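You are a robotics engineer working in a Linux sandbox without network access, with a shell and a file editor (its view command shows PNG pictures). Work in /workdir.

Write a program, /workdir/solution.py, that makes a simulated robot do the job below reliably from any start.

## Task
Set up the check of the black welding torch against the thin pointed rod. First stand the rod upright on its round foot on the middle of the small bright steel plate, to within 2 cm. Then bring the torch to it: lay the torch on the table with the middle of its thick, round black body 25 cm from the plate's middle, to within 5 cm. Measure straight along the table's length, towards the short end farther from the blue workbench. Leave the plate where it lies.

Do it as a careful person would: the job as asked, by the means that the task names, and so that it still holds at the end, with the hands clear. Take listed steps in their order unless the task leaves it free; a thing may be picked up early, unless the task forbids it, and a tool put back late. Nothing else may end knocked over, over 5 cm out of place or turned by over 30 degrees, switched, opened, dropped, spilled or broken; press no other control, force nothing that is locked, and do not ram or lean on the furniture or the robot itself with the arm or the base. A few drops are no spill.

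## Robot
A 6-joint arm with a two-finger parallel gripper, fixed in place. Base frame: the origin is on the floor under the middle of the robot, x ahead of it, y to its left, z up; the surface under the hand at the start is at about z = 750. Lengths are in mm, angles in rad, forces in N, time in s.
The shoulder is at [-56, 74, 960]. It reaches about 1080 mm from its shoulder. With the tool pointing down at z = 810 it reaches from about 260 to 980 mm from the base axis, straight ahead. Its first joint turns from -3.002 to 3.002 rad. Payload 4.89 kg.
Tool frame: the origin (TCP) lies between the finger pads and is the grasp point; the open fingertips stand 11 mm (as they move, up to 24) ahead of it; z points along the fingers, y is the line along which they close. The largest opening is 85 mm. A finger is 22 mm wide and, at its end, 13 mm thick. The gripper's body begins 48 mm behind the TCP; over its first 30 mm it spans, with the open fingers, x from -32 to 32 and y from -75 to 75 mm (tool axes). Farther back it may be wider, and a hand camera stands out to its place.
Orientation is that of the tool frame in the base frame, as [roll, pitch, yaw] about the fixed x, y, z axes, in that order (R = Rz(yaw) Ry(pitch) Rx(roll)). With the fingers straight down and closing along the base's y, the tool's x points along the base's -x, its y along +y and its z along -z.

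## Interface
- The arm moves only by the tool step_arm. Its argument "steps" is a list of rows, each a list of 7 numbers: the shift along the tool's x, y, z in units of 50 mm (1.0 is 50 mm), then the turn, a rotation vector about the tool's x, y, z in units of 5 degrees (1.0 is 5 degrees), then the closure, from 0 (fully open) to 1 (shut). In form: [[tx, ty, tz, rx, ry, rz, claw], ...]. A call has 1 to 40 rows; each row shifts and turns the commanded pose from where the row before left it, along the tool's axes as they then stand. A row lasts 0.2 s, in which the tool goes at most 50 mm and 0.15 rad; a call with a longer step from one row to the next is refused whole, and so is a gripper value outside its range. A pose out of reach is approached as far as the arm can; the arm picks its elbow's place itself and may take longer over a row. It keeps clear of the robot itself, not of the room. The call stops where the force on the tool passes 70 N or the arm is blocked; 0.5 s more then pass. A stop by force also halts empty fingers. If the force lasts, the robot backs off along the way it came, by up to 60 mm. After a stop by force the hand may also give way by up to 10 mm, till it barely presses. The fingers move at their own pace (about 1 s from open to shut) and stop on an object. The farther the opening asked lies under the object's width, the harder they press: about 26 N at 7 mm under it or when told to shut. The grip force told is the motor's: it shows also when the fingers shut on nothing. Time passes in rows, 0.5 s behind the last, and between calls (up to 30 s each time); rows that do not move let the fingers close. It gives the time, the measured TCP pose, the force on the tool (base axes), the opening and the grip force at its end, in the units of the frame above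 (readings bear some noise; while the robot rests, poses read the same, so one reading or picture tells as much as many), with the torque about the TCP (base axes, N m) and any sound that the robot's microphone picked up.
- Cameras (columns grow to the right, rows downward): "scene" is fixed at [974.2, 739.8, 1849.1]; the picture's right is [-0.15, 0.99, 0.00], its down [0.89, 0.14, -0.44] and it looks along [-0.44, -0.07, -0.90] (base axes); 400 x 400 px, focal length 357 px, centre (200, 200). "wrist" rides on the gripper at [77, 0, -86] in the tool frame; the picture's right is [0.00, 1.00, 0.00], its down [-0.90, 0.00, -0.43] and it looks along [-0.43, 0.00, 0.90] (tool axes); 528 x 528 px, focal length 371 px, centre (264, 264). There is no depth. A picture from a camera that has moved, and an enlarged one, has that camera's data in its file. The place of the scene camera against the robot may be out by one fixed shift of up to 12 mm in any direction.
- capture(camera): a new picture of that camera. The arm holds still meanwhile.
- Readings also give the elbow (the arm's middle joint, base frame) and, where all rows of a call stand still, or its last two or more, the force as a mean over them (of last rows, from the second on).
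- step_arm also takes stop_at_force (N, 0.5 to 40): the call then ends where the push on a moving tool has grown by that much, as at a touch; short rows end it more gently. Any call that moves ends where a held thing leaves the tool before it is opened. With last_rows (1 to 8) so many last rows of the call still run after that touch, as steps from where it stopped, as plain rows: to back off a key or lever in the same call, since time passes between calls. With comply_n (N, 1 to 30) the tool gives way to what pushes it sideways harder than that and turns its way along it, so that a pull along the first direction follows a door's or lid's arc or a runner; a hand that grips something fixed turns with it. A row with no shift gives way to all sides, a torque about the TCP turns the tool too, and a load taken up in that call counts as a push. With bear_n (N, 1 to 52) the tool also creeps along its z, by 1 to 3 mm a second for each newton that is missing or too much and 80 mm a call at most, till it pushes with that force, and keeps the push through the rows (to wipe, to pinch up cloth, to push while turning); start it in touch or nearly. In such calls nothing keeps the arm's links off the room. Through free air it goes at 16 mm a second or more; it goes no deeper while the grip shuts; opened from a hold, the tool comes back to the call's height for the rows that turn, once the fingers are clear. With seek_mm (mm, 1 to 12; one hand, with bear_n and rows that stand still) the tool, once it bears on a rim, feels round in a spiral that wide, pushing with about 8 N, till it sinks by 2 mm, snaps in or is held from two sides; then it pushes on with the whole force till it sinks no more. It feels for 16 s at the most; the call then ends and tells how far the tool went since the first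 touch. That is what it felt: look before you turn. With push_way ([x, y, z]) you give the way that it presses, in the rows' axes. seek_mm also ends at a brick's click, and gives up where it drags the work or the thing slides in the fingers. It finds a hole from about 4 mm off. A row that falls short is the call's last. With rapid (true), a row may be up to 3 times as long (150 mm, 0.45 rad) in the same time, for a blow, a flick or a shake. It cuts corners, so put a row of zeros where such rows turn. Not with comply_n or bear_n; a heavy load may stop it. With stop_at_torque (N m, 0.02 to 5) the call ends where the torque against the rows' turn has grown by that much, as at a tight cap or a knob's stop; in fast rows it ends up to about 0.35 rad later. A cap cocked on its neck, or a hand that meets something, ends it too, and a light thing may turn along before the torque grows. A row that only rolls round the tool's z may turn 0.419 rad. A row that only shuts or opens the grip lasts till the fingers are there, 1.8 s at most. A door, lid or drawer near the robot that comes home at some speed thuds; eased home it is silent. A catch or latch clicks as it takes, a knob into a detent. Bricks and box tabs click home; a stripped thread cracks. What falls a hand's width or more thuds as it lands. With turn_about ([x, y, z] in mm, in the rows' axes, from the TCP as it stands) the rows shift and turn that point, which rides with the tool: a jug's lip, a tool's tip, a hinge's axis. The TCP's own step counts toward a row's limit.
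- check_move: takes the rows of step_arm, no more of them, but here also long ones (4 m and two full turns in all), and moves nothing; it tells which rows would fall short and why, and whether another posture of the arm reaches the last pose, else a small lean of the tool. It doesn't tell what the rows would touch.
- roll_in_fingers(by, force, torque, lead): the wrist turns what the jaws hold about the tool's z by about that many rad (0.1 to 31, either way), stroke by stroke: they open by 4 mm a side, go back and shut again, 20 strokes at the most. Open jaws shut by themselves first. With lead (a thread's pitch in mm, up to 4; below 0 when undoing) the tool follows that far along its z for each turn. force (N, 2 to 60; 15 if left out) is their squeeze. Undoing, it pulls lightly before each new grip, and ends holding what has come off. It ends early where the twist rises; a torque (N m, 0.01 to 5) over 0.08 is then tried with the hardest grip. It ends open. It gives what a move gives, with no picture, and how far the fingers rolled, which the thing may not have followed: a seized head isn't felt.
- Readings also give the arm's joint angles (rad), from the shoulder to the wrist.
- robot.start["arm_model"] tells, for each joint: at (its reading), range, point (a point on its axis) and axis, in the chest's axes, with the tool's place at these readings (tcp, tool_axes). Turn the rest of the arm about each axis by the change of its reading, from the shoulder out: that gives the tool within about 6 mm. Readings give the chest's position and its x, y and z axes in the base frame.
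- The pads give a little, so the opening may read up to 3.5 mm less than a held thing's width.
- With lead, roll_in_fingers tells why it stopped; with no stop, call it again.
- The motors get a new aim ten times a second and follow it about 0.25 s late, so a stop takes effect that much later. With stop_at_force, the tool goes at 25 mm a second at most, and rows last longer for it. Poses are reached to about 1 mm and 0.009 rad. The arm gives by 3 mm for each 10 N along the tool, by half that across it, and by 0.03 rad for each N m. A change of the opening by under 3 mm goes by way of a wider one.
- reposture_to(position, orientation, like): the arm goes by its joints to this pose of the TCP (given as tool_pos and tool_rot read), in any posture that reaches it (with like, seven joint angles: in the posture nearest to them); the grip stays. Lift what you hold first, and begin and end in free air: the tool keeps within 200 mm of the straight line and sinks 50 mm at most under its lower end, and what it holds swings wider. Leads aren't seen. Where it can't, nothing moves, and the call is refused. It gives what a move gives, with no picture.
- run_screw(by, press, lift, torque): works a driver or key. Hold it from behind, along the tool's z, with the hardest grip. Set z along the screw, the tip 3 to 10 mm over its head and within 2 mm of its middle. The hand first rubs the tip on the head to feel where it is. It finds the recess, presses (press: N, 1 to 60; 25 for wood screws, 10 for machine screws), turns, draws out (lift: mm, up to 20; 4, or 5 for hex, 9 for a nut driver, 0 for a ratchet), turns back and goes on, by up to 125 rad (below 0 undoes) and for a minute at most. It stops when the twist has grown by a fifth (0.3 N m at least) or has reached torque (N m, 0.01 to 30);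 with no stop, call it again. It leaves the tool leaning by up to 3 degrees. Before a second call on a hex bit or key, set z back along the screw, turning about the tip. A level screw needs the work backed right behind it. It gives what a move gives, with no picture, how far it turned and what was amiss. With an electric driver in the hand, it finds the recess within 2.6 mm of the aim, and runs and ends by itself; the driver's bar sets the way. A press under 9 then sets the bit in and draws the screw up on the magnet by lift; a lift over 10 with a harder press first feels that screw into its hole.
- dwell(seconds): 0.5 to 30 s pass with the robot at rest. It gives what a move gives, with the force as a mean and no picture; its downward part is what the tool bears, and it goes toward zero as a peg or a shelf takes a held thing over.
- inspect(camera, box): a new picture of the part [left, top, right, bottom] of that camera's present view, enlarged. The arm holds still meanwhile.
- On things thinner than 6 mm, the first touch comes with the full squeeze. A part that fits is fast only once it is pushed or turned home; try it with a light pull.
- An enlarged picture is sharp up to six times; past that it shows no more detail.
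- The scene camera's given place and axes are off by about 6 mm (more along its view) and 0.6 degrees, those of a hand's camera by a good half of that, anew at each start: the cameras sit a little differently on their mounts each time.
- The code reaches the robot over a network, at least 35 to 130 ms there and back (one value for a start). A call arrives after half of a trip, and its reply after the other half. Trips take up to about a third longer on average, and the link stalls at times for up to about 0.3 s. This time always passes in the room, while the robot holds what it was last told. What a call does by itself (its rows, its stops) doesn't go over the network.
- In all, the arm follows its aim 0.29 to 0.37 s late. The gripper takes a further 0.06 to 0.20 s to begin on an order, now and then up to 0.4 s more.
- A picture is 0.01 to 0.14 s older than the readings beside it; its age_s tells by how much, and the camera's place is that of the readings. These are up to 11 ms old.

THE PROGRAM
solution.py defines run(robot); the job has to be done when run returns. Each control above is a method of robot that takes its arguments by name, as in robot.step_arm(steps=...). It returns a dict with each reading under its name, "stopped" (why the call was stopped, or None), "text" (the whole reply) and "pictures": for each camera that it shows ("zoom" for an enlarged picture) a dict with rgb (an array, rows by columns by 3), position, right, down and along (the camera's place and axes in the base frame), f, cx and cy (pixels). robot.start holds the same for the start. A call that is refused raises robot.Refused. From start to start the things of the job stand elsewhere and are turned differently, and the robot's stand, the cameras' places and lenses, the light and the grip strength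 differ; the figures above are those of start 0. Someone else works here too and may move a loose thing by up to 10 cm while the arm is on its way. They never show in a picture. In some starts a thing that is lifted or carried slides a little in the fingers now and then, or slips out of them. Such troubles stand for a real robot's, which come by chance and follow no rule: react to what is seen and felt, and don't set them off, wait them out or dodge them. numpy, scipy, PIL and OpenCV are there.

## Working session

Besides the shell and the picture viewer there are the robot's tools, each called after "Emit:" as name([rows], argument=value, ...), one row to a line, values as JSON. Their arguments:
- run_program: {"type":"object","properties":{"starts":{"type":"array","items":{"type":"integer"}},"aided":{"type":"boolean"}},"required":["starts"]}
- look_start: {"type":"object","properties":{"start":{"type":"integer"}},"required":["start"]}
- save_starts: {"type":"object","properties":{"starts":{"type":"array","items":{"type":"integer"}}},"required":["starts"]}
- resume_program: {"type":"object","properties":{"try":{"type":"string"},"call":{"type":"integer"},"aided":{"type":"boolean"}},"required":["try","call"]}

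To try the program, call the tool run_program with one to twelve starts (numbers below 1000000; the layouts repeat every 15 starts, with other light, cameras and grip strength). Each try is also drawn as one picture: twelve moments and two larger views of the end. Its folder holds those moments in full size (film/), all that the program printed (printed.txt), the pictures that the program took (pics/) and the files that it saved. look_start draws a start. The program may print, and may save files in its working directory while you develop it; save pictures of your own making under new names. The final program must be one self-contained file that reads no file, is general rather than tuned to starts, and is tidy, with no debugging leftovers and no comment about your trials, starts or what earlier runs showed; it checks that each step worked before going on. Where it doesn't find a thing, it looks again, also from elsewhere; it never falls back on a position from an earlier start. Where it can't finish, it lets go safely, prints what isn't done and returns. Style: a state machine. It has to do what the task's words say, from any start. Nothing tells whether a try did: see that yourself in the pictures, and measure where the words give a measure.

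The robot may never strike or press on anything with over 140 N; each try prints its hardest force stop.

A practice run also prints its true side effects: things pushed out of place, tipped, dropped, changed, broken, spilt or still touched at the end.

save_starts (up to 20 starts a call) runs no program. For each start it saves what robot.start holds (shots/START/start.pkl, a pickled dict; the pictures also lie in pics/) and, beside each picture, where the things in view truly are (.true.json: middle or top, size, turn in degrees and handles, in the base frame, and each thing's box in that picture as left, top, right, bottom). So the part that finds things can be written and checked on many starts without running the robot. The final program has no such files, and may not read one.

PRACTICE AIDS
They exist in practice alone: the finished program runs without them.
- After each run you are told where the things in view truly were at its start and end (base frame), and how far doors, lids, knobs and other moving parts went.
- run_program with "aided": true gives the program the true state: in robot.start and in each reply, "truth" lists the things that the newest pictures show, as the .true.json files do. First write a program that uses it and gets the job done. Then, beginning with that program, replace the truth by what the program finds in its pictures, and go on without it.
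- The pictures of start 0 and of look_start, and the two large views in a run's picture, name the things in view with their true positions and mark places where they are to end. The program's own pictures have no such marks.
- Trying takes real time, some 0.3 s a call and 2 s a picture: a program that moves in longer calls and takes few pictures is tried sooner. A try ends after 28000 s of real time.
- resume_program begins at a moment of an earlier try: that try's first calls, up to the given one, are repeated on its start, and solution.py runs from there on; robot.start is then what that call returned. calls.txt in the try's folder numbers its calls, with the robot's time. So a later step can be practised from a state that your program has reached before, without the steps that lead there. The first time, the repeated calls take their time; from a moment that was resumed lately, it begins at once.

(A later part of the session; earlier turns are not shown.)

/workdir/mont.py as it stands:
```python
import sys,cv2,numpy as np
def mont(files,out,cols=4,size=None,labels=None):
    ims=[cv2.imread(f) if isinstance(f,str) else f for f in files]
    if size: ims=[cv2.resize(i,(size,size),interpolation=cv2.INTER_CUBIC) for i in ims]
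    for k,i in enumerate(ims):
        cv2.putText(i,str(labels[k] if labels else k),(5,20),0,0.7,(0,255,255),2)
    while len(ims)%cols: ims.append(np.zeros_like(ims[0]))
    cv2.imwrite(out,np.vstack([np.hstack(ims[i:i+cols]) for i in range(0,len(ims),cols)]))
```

View /workdir/v/a.png

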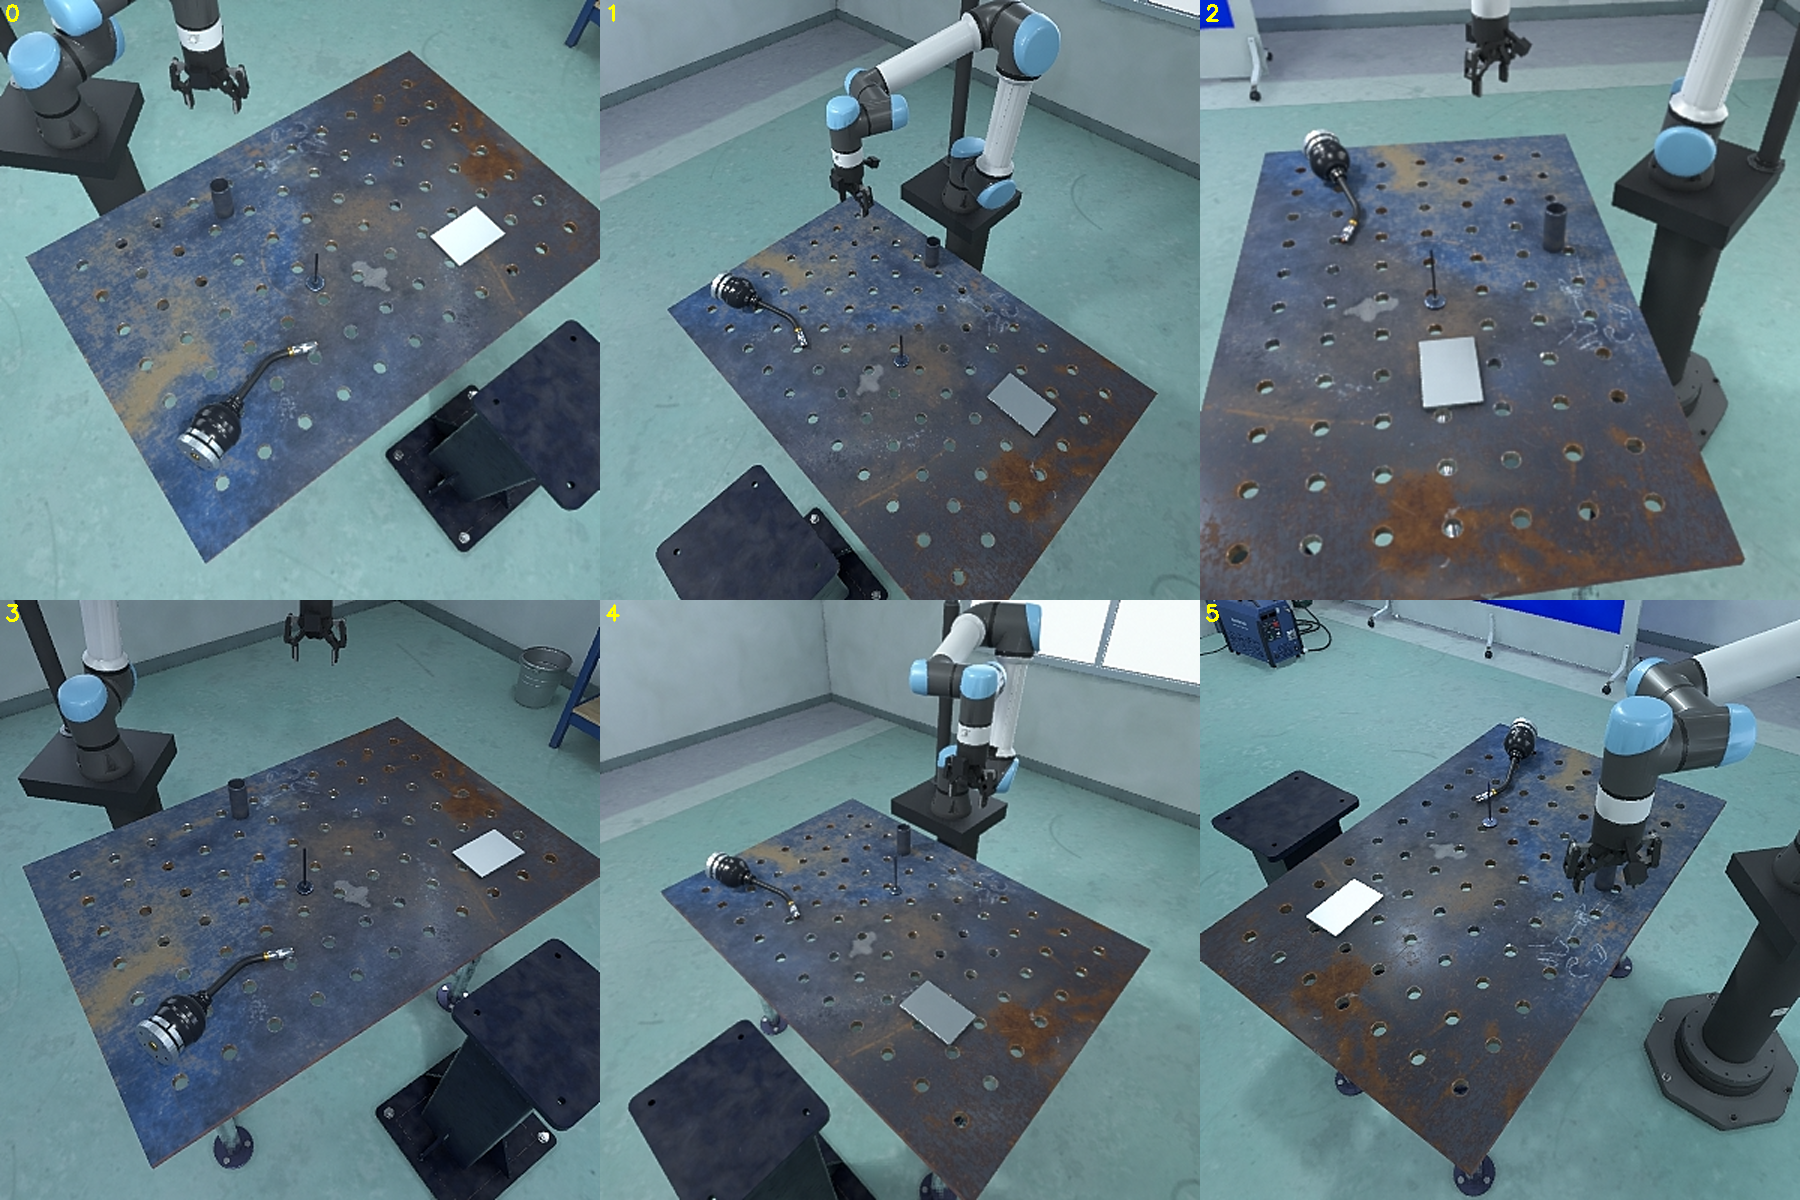

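View /workdir/v/b.png

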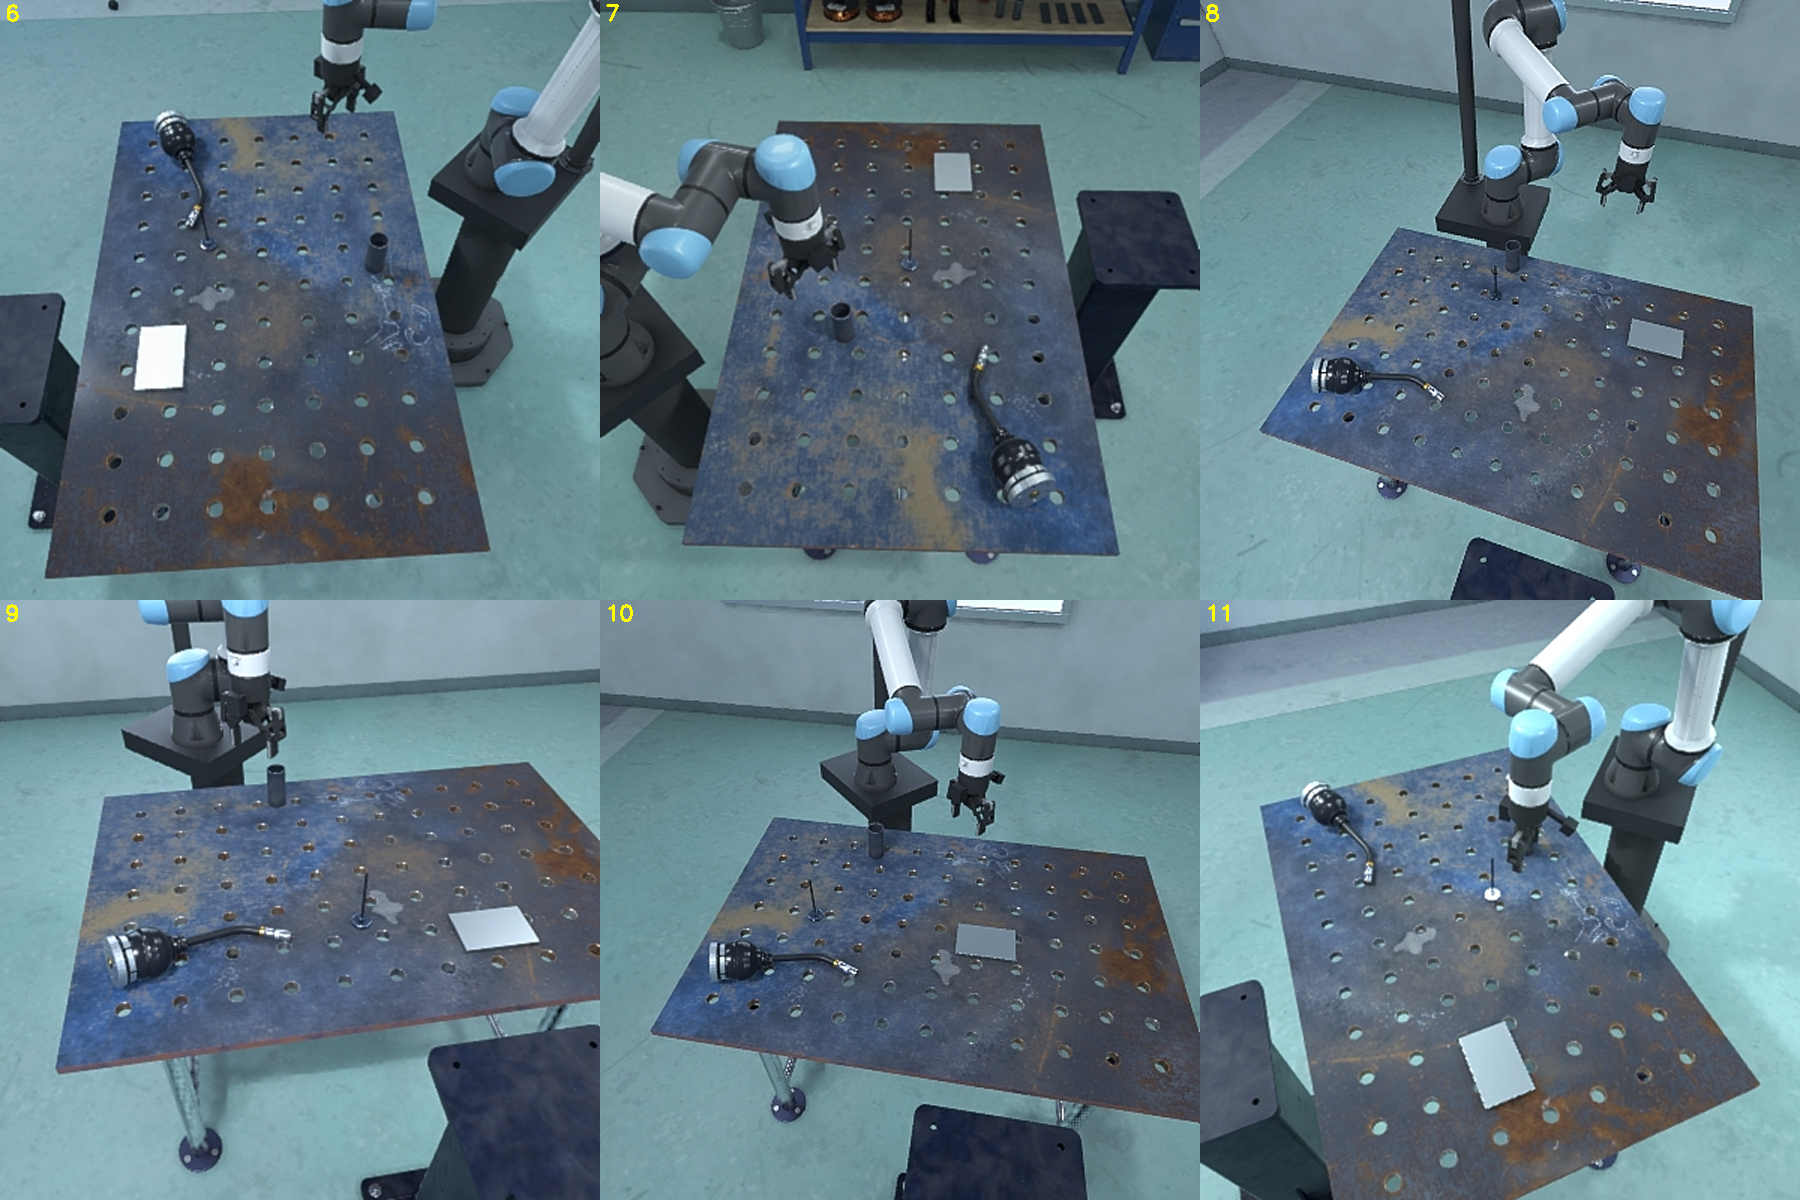

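View /workdir/v/c.png

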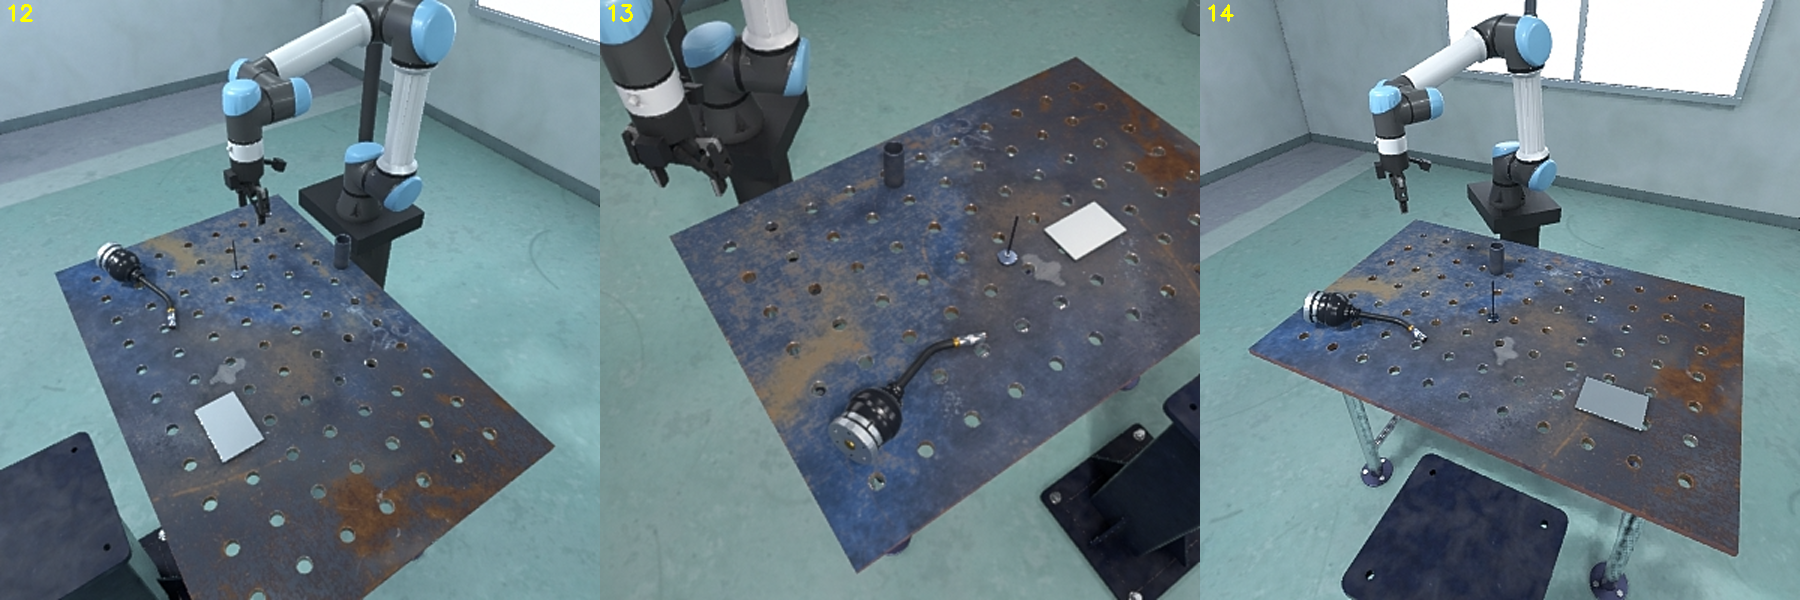

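View /workdir/v/d.png

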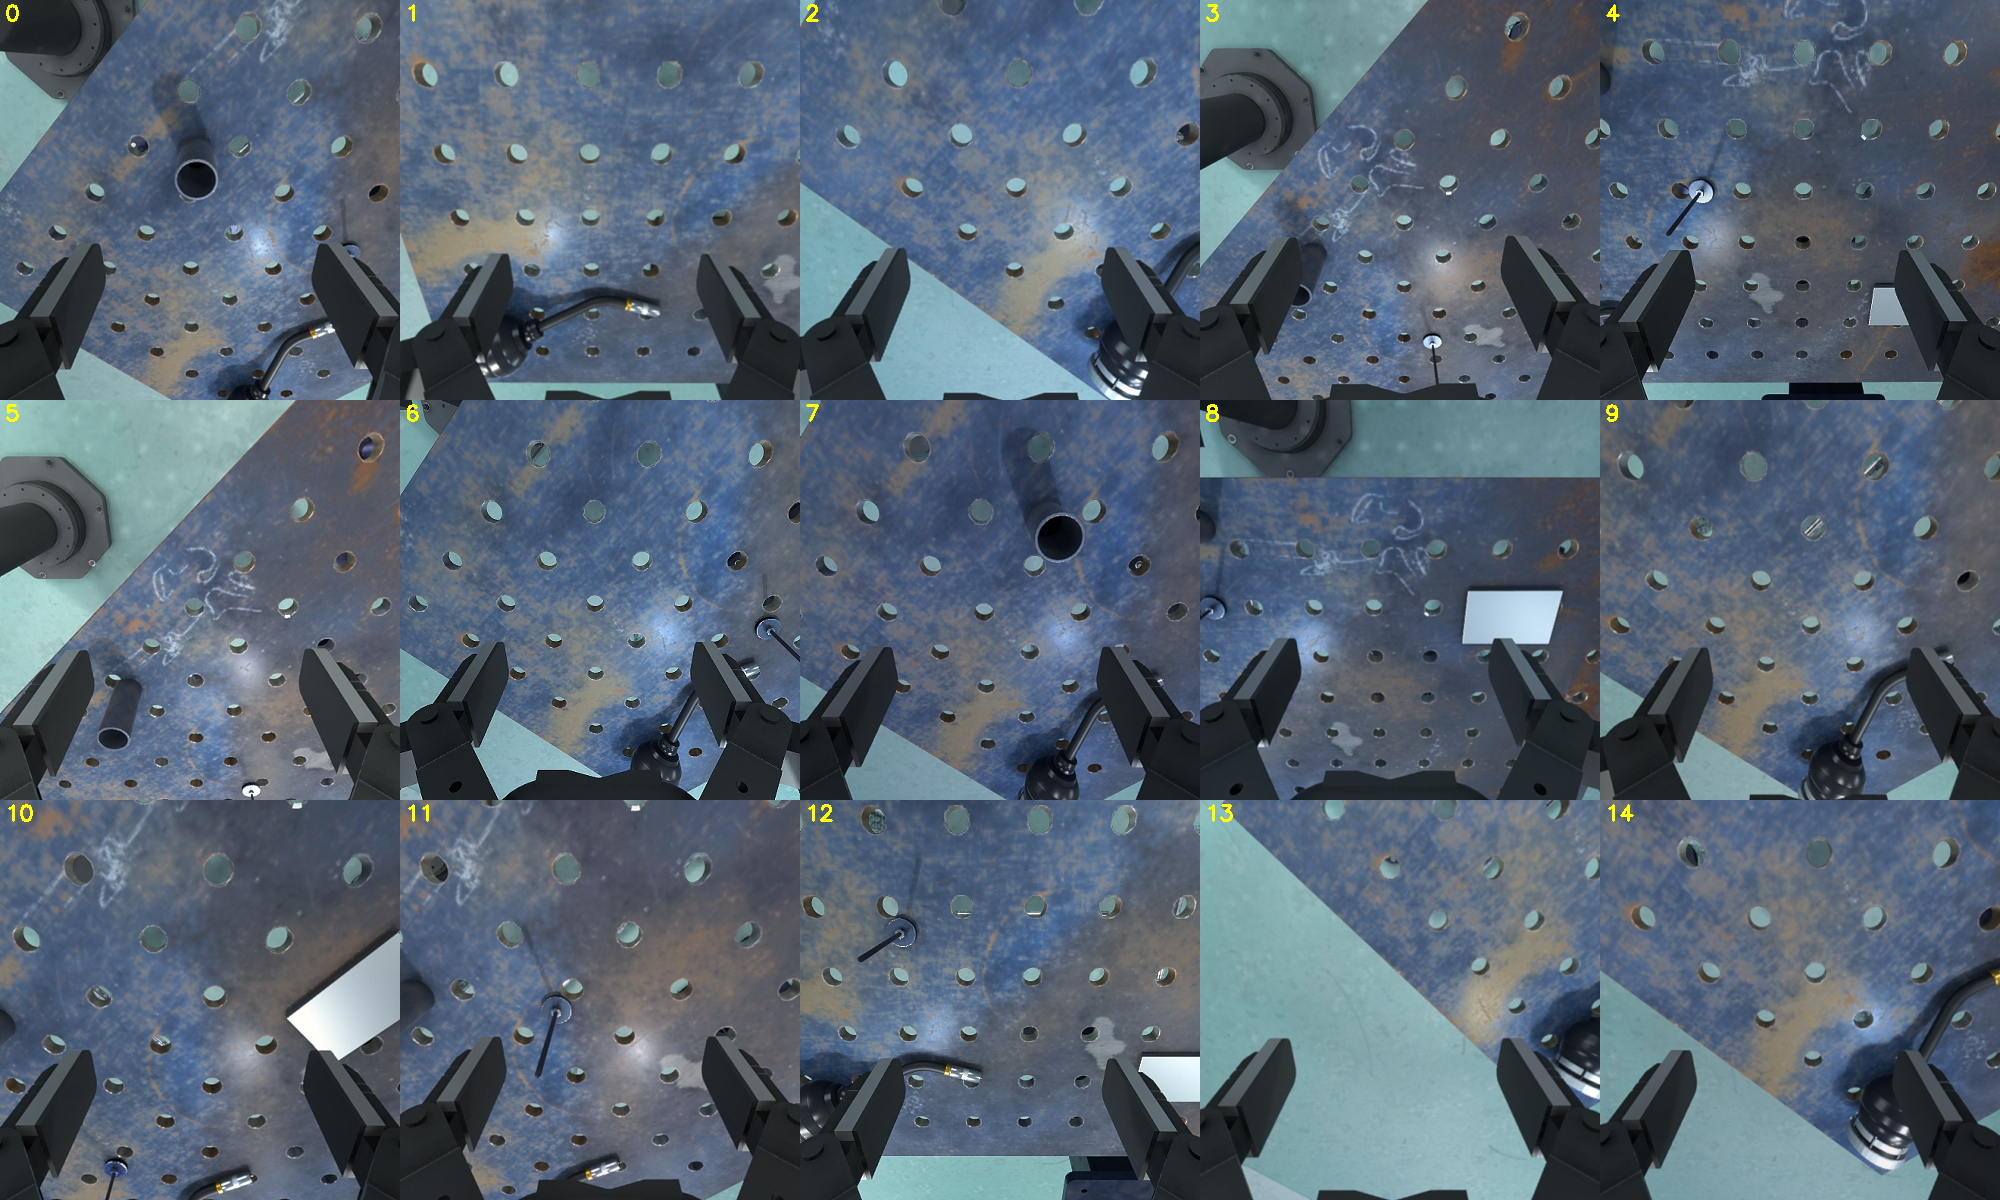

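```bash
cd /workdir; cat > lib0.py <<'E'
import numpy as np, cv2
from scipy.spatial.transform import Rotation as Rot
def pose(r): return np.array(r['tool_pos'],float), Rot.from_euler('xyz',r['tool_rot']).as_matrix()
def toolR(az,tilt=0.0):
    "tool leaning outwards along az; camera on the near side"
    return Rot.from_euler('z',az).as_matrix()@Rot.from_euler('y',-tilt).as_matrix()@np.diag([-1.,1,-1])
def rows(p0,R0,p1,R1,claw,v=40,w=0.12):
    rv=Rot.from_matrix(R0.T@R1).as_rotvec()
    n=max(1,int(np.ceil(max(np.linalg.norm(p1-p0)/v,np.linalg.norm(rv)/w))))
    out=[];R=R0.copy()
    for i in range(n):
        out.append(list(R.T@(p1-p0)/n/50)+list(rv/n/np.radians(5))+[claw])
        R=R@Rot.from_rotvec(rv/n).as_matrix()
    return [[float(x) for x in r] for r in out]
class A:
    def __init__(s,robot): s.r=robot; s.last=robot.start; s.claw=0.
    def go(s,p,R=None,v=40,w=0.12,**k):
        p0,R0=pose(s.last)
        if R is None: R=R0
        rs=rows(p0,R0,np.array(p,float),R,s.claw,v,w)
        for i in range(0,len(rs),40):
            s.last=s.r.step_arm(steps=rs[i:i+40],**k)
            if s.last['stopped']: print('STOP',s.last['stopped']);break
        p1,R1=pose(s.last)
        print('go',np.round(p),'err',np.round(p1-p,1),round(np.linalg.norm(Rot.from_matrix(R1.T@R).as_rotvec()),4),'F',s.last['wrist_force'],s.last['ft_torque'],'op',s.last['opening'],s.last['finger_force'],'q',s.last['joint angles'],'t',s.last['clock'],list(s.last.get('pictures',{})))
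        return s.last
    def grip(s,c):
        s.claw=c; s.last=s.r.step_arm(steps=[[0,0,0,0,0,0,c]]); print('grip',s.last['opening'],s.last['finger_force'],s.last['wrist_force'],s.last['ft_torque']); return s.last
def thing(r,n):
    for t in r['truth']:
        if t['name']==n: return t
E
cat lib0.py > solution.py; cat >> solution.py <<'E'
def run(robot):
    a=A(robot)
    print(robot.start['truth'] if isinstance(robot.start['truth'],list) else robot.start['truth'].keys())
    r=robot.inspect(camera='scene',box=[110,220,220,330]); print(r['text'], {k:v for k,v in r['pictures']['zoom'].items() if k!='rgb'}, r['pictures']['zoom']['rgb'].shape)
    robot.inspect(camera='scene',box=[180,150,246,216])
    robot.inspect(camera='scene',box=[0,0,200,200])
    a.go([450,450,1100]); print(a.last['text'])
    a.go([790,590,1050],toolR(np.radians(45),0))
    robot.capture(camera='wrist')
    a.go([700,500,950],toolR(np.radians(45),np.radians(-10)))
    robot.capture(camera='wrist')
    a.go([650,430,880],toolR(np.radians(45),np.radians(20)))
    robot.capture(camera='wrist')
    a.go([500,500,1150],toolR(np.radians(45),np.radians(0)))
    a.go([200,600,1200],toolR(np.radians(135),np.radians(45)))
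    robot.capture(camera='wrist')
    a.go([500,500,1200],toolR(np.radians(45),np.radians(45)))
    robot.capture(camera='wrist')
    a.go([600,200,1200],toolR(np.radians(-45),np.radians(45)))
    robot.capture(camera='wrist')
E
```

```text
(no output)
```

Emit:
run_program(starts=[0], aided=true)

```text
start 0: the program ran to its end; ended at 23 s after 17 calls; force stops 0; side effects: none; picture: runs/003_start0/film.png
truly, at the start (base frame, mm): thin pointed rod middle [390.0, 683.0, 819.0], turned -45.0 degrees; bright test plate middle [209.0, 1025.0, 755.0], turned -45.0 degrees; welding torch middle [695.0, 604.0, 789.0], turned 26.0 degrees; welding table top top [283.0, 707.0, 750.0], turned -45.0 degrees; tube offcut middle [223.0, 435.0, 800.0], turned -45.0 degrees
truly, at the end (base frame, mm): thin pointed rod middle [390.0, 683.0, 819.0], turned -45.0 degrees; bright test plate middle [209.0, 1025.0, 755.0], turned -45.0 degrees; welding torch middle [695.0, 604.0, 789.0], turned 26.0 degrees; welding table top top [283.0, 707.0, 750.0], turned -45.0 degrees
ht test plate', 'centre': [209.0, 1025.0, 755.0], 'size': [150.0, 100.0, 10.0], 'yaw': -45.0, 'tilt': 0, 'foot_top_z': [750.0, 760.0]}, {'name': 'welding torch', 'centre': [695.0, 604.0, 789.0], 'size': [214.0, 98.0, 328.0], 'yaw': 26.0, 'tilt': 92, 'foot_top_z': [709.0, 868.0]}, {'name': 'welding table top', 'top': [283.0, 707.0, 750.0], 'size': [1160.0, 760.0], 'yaw': -45.0}, {'name': 'tube offcut', 'centre': [223.0, 435.0, 800.0], 'size': [48.0, 46.0, 100.0], 'yaw': -45.0, 'tilt': 0, 'foot_top_z': [750.0, 850.0]}]
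3.64 times; it has an f, cx and cy of its own {'position': array([ 974.2,  739.8, 1849.1]), 'right': array([-0.1509,  0.9885,  0.    ]), 'down': array([ 0.8869,  0.1354, -0.4416]), 'along': array([-0.4366, -0.0666, -0.8972]), 'f': 1297.5, 'cx': 327.3, 'cy': -72.7, 'age_s': 0.105} (400, 400, 3)
go [ 450  450 1100] err [ 0.1 -0.6  0. ] 0.001 F [-0.3, -0.6, -0.5] [0.0, 0.02, 0.0] op 85.3 0.0 q [0.628, 0.213, 0.0, 1.443, 1.655, 1.571, 0.628] t 2.8 []
clock: 2.8
tool_pos: [450.1, 449.4, 1100.0]
tool_rot: [3.141, -0.001, 3.141]
wrist_force: [-0.3, -0.6, -0.5]
ft_torque: [0.0, 0.02, 0.0]
opening: 85.3
finger_force: 0.0
joint angles: [0.628, 0.213, 0.0, 1.443, 1.655, 1.571, 0.628]
elbow: [125.4, 55.7, 1375.7]
joints allow a turn about the tool's z of: [2.443, -3.665]
chest position: [0.2, -0.1, 959.9]
chest axes: [[1.0, -0.0001, 0.0], [0.0001, 1.0, 0.0], [0.0, 0.0, 1.0]]
go [ 790  590 1050] err [-81.1 -33.9   9.2] 0.184 F [0.1, 0.0, 0.3] [0.03, 0.01, -0.03] op 85.3 0.0 q [0.55, 1.087, 0.0, 0.11, 1.206, 1.569, -0.051] t 5.2 []
go [700 500 950] err [1.1 2.6 3.7] 0.0058 F [0.0, -0.5, 0.0] [0.02, 0.04, -0.01] op 85.3 0.1 q [0.515, 0.991, 0.0, 0.538, 1.361, 1.623, -0.267] t 6.9 []
go [650 430 880] err [-0.6 -0.9 -1. ] 0.0044 F [0.0, 0.6, -0.4] [-0.02, -0.01, 0.0] op 85.3 0.2 q [0.4, 0.572, 0.0, 1.667, 2.567, 1.438, -0.363] t 8.8 []
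go [ 500  500 1150] err [-1.7 -0.6  2.8] 0.0032 F [-0.6, -0.1, -0.2] [-0.04, 0.05, 0.04] op 85.3 0.1 q [0.648, 0.389, 0.0, 1.077, 1.464, 1.569, -0.136] t 11.4 []
go [ 200  600 1200] err [ 1.3 -0.7 -3. ] 0.0054 F [-0.5, 0.2, 0.2] [0.02, -0.02, -0.02] op 85.3 0.0 q [0.82, 0.089, 0.0, 1.529, 1.648, 0.784, -1.529] t 15.2 []
go [ 500  500 1200] err [0.  0.7 1.4] 0.0036 F [0.2, -0.2, 0.2] [0.0, -0.01, 0.01] op 85.3 0.0 q [0.599, 0.054, 0.0, 1.726, 2.553, 1.44, -0.131] t 19.0 []
go [ 600  200 1200] err [ 0.4 -0.5  0.9] 0.0021 F [0.6, -0.5, 0.2] [-0.01, 0.02, 0.03] op 85.3 0.0 q [0.396, 0.066, 0.0, 1.627, 2.056, 2.286, 1.045] t 22.7 []
```

```bash
cd /workdir; ls -R runs/003_start0; cat runs/003_start0/calls.txt | cut -c1-200; python3 -c "
from mont import *
import glob
f=sorted(glob.glob('runs/003_start0/pics/*.png'));print(f)
mont([x for x in f if '000_' not in x],'v/a.png',3,600)"
```

```text
runs/003_start0:
calls.txt
film
film.png
pics
printed.txt
solution.py

runs/003_start0/film:
00_0s.png
01_0s.png
02_5s.png
03_5s.png
04_5s.png
05_12s.png
06_12s.png
07_19s.png
08_19s.png
09_19s.png
10_23s.png
11_23s.png

runs/003_start0/pics:
000_scene.json
000_scene.png
000_wrist.json
000_wrist.png
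001_zoom.json
001_zoom.png
002_zoom.json
002_zoom.png
003_zoom.json
003_zoom.png
007_wrist.json
007_wrist.png
009_wrist.json
009_wrist.png
011_wrist.json
011_wrist.png
015_wrist.json
015_wrist.png
018_wrist.json
018_wrist.png
020_wrist.json
020_wrist.png
1 0.1 s inspect
2 0.3 s inspect
3 0.4 s inspect
4 2.8 s step_arm
5 5.2 s step_arm
6 5.3 s capture
7 6.9 s step_arm
8 7.0 s capture
9 8.8 s step_arm
10 9.0 s capture
11 11.4 s step_arm
12 15.2 s step_arm
13 15.3 s capture
14 19.0 s step_arm
15 19.1 s capture
16 22.7 s step_arm
17 22.9 s capture
['runs/003_start0/pics/000_scene.png', 'runs/003_start0/pics/000_wrist.png', 'runs/003_start0/pics/001_zoom.png', 'runs/003_start0/pics/002_zoom.png', 'runs/003_start0/pics/003_zoom.png', 'runs/003_start0/pics/007_wrist.png', 'runs/003_start0/pics/009_wrist.png', 'runs/003_start0/pics/011_wrist.png', 'runs/003_start0/pics/015_wrist.png', 'runs/003_start0/pics/018_wrist.png', 'runs/003_start0/pics/020_wrist.png']
```

View /workdir/v/a.png

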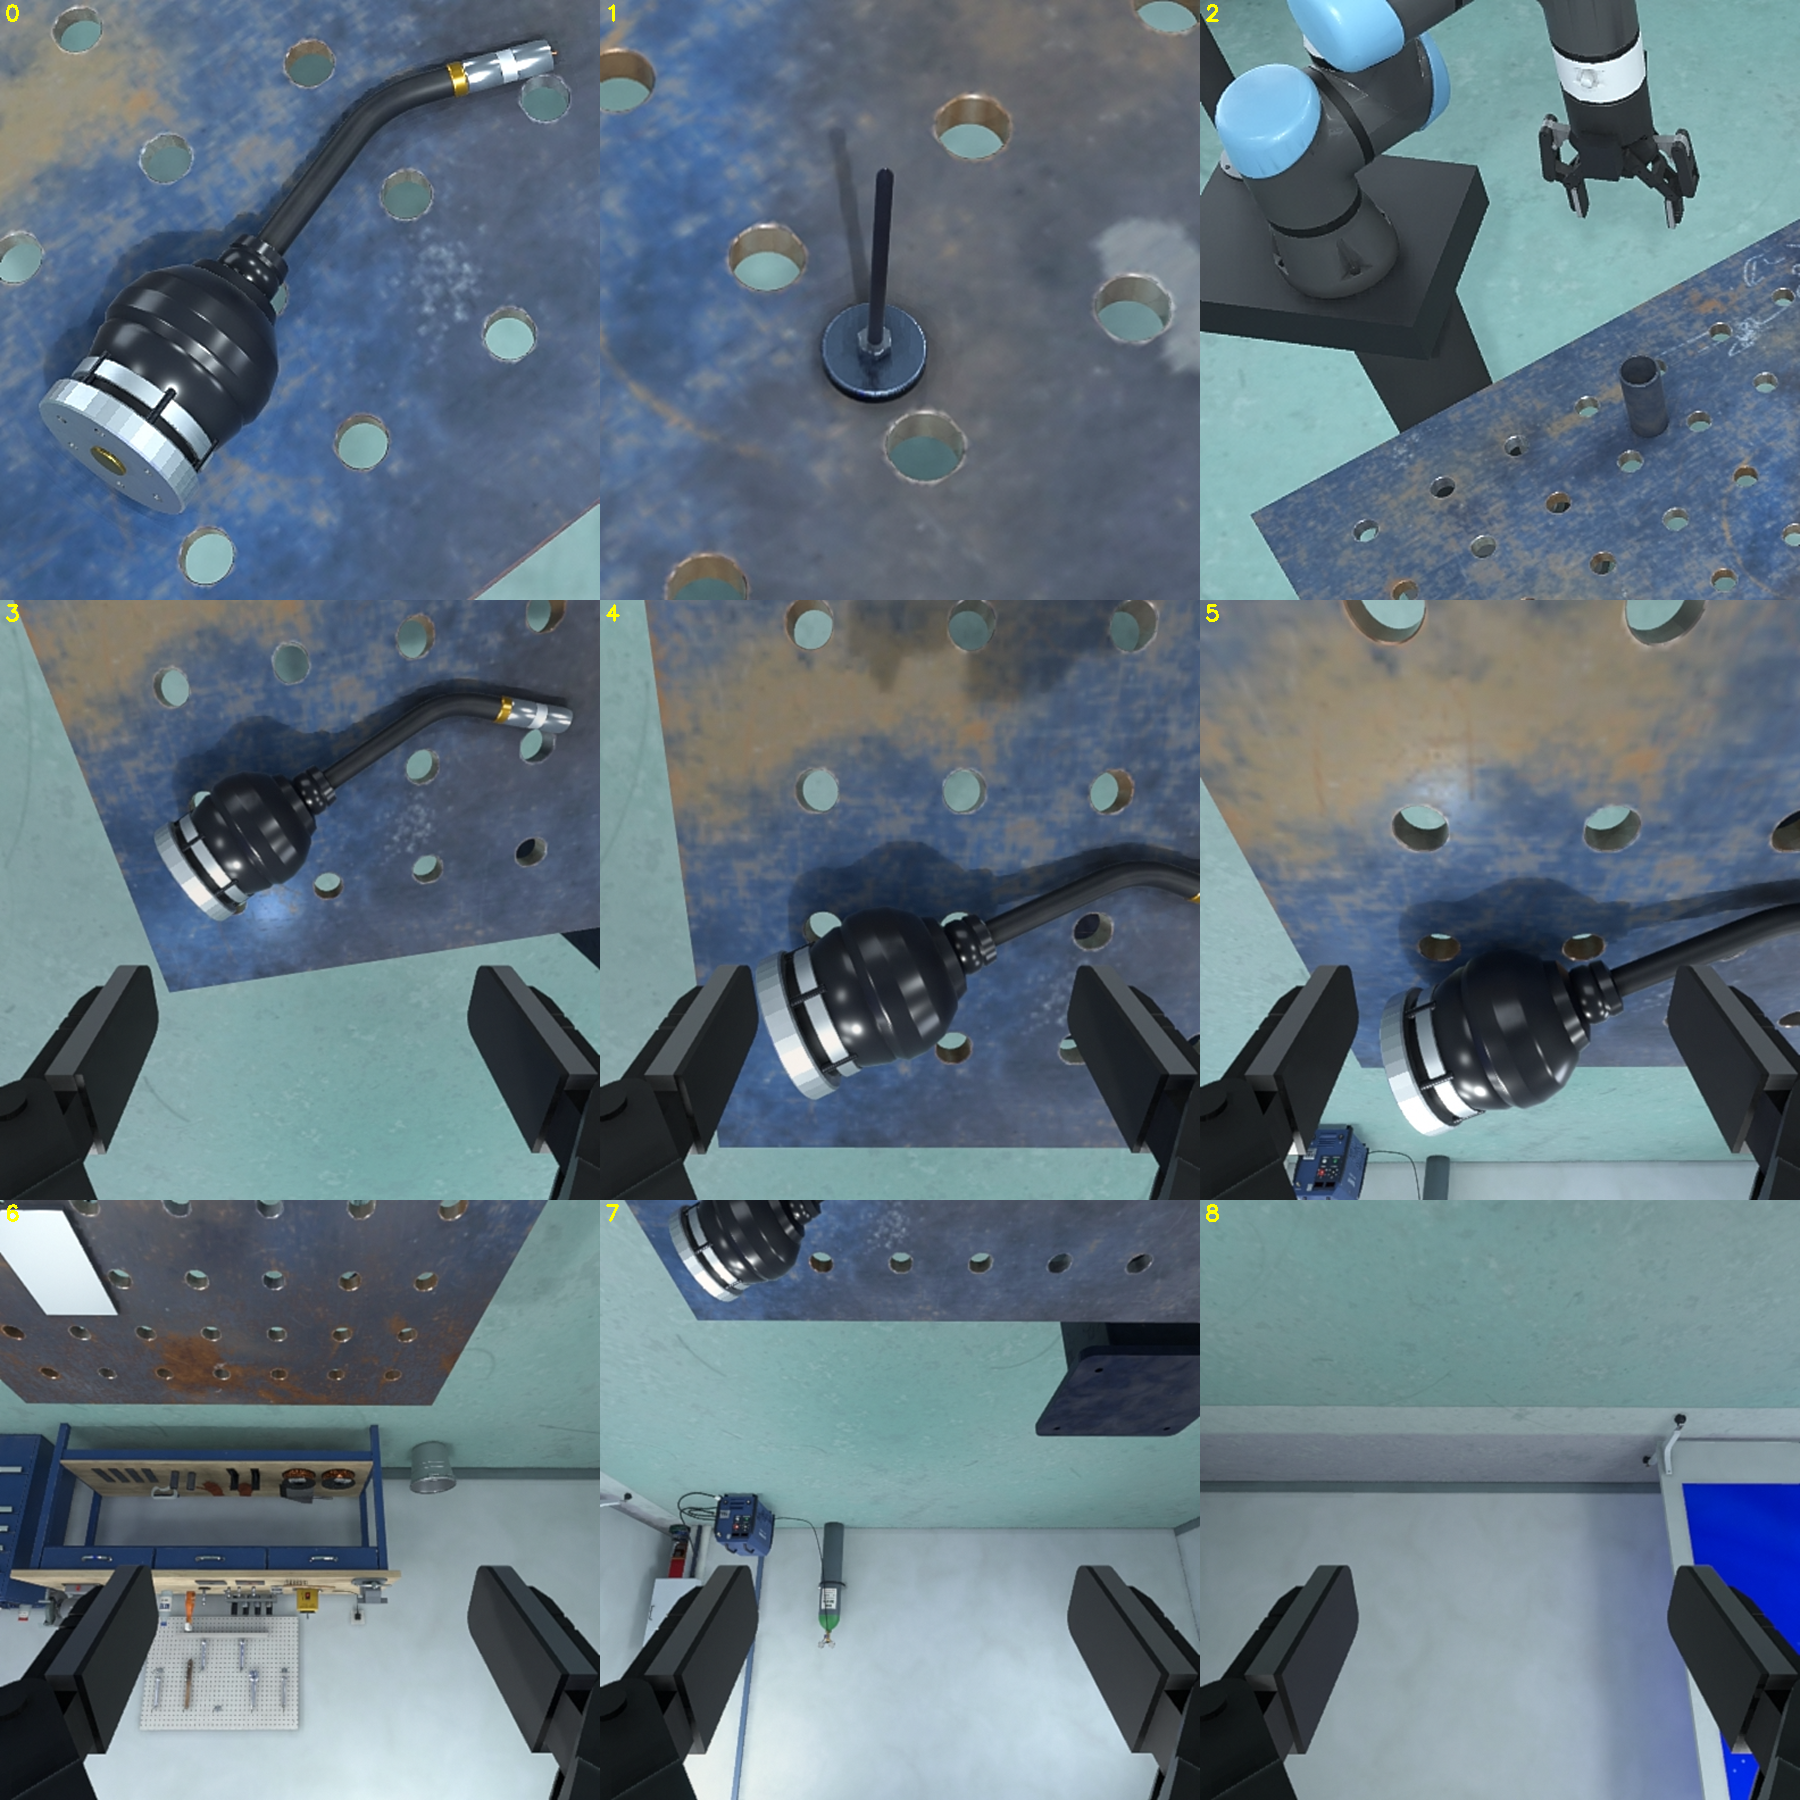

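View /workdir/runs/003_start0/film.png

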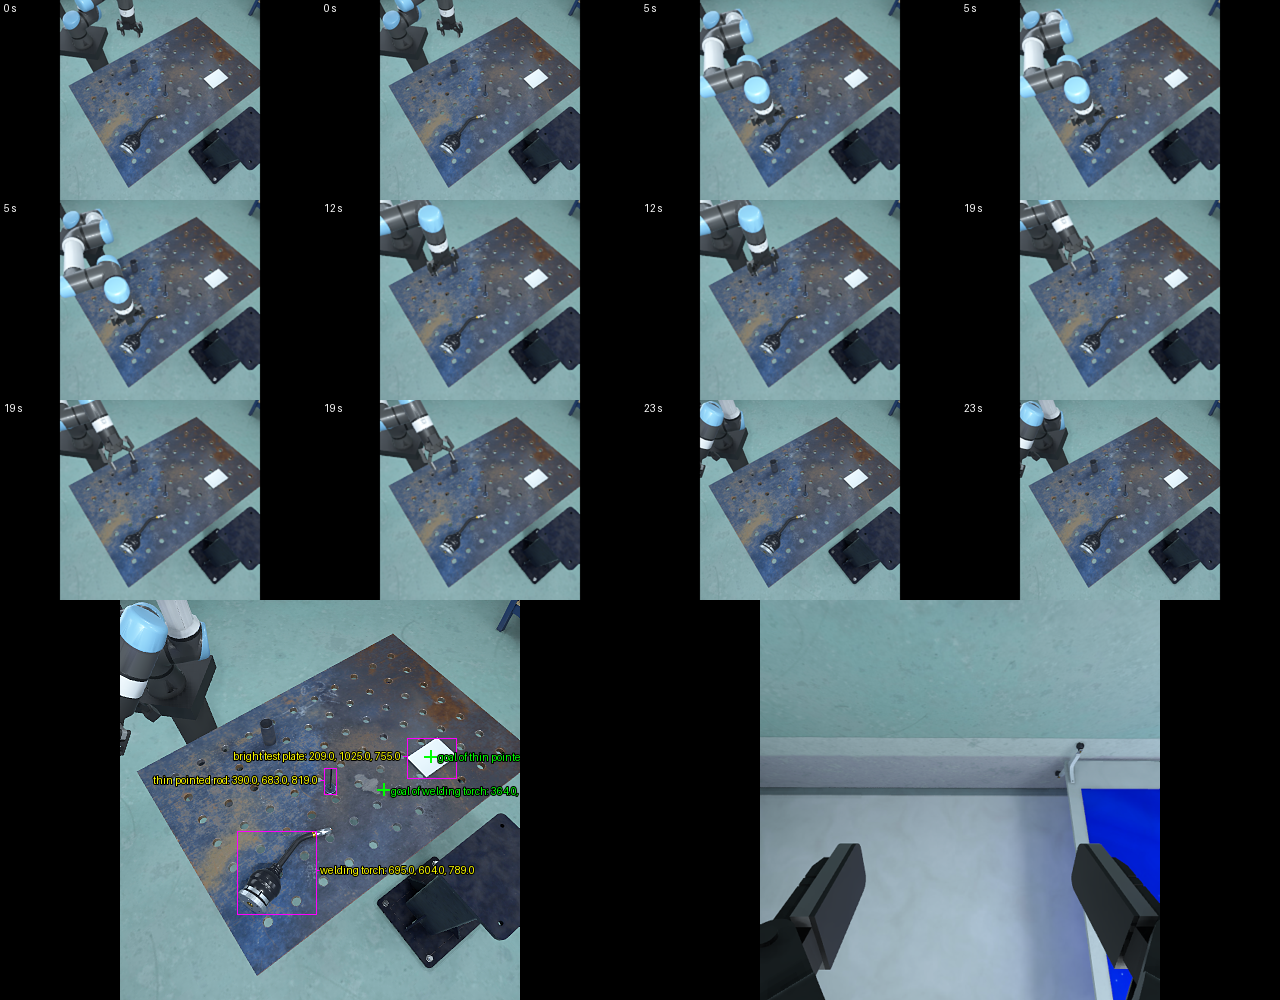

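```bash
cd /workdir; cat > vz.py <<'E'
import json,cv2,numpy as np
def load(f):
    p=json.load(open(f.replace('.png','.json')))
    p={k:(np.array(v,float) if isinstance(v,list) else v) for k,v in p.items()}
    p['rgb']=cv2.imread(f)[:,:,::-1].copy(); return p
def proj(p,X):
    d=np.asarray(X,float)-p['position']; z=d@p['along']
    return np.stack([p['cx']+p['f']*(d@p['right'])/z,p['cy']+p['f']*(d@p['down'])/z],-1)
def ray(p,u,v): return p['along']+p['right']*(u-p['cx'])/p['f']+p['down']*(v-p['cy'])/p['f']
def onz(p,u,v,z):
    d=ray(p,u,v); return p['position']+d*(z-p['position'][2])/d[2]
def tri(obs):
    A=np.zeros((3,3));b=np.zeros(3)
    for p,u,v in obs:
        d=ray(p,u,v);d/=np.linalg.norm(d);M=np.eye(3)-np.outer(d,d);A+=M;b+=M@p['position']
    return np.linalg.solve(A,b)
def ortho(p,c,ex,ey,w,h,s):
    gx,gy=np.meshgrid((np.arange(int(w*s))-w*s/2)/s,(np.arange(int(h*s))-h*s/2)/s)
    X=np.asarray(c)+gx[...,None]*np.asarray(ex)+gy[...,None]*np.asarray(ey)
    uv=(proj(p,X)-0.5).astype(np.float32)
    return cv2.remap(p['rgb'],uv[...,0],uv[...,1],cv2.INTER_CUBIC)
E
python3 -c "
from vz import *
d='runs/003_start0/pics/'
s=load(d+'000_scene.png'); print('goal',onz(s,264,189.5,750),onz(s,264,189.5,799))
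a=np.radians(26-90); ex=-np.array([np.cos(a),np.sin(a),0]); ey=np.array([ex[1],-ex[0],0])
print(ex,ey)
ims=[]
for n in ['001_zoom','007_wrist','009_wrist']:
    p=load(d+n+'.png')
    a=np.radians(153); ex=np.array([np.cos(a),np.sin(a),0]); ey=np.array([ex[1],-ex[0],0])
    im=ortho(p,[700,590,797],ex,ey,440,160,3.5).copy()
    for k in range(-220,221,20):
        x=int((k+220)*3.5); cv2.line(im,(x,0),(x,12),(255,255,0),1); cv2.putText(im,str(k),(x-12,25),0,.4,(255,255,0))
    for k in range(-80,81,20):
        x=int((k+80)*3.5); cv2.line(im,(0,x),(12,x),(255,255,0),1); cv2.putText(im,str(k),(14,x+4),0,.4,(255,255,0))
    ims.append(im)
cv2.imwrite('v/a.png',np.vstack(ims)[:,:,::-1])
"
```

```text
goal [365.40065818 872.46304883 750.        ] [392.54210823 866.54867398 799.        ]
[-0.43837115  0.89879405 -0.        ] [0.89879405 0.43837115 0.        ]
```

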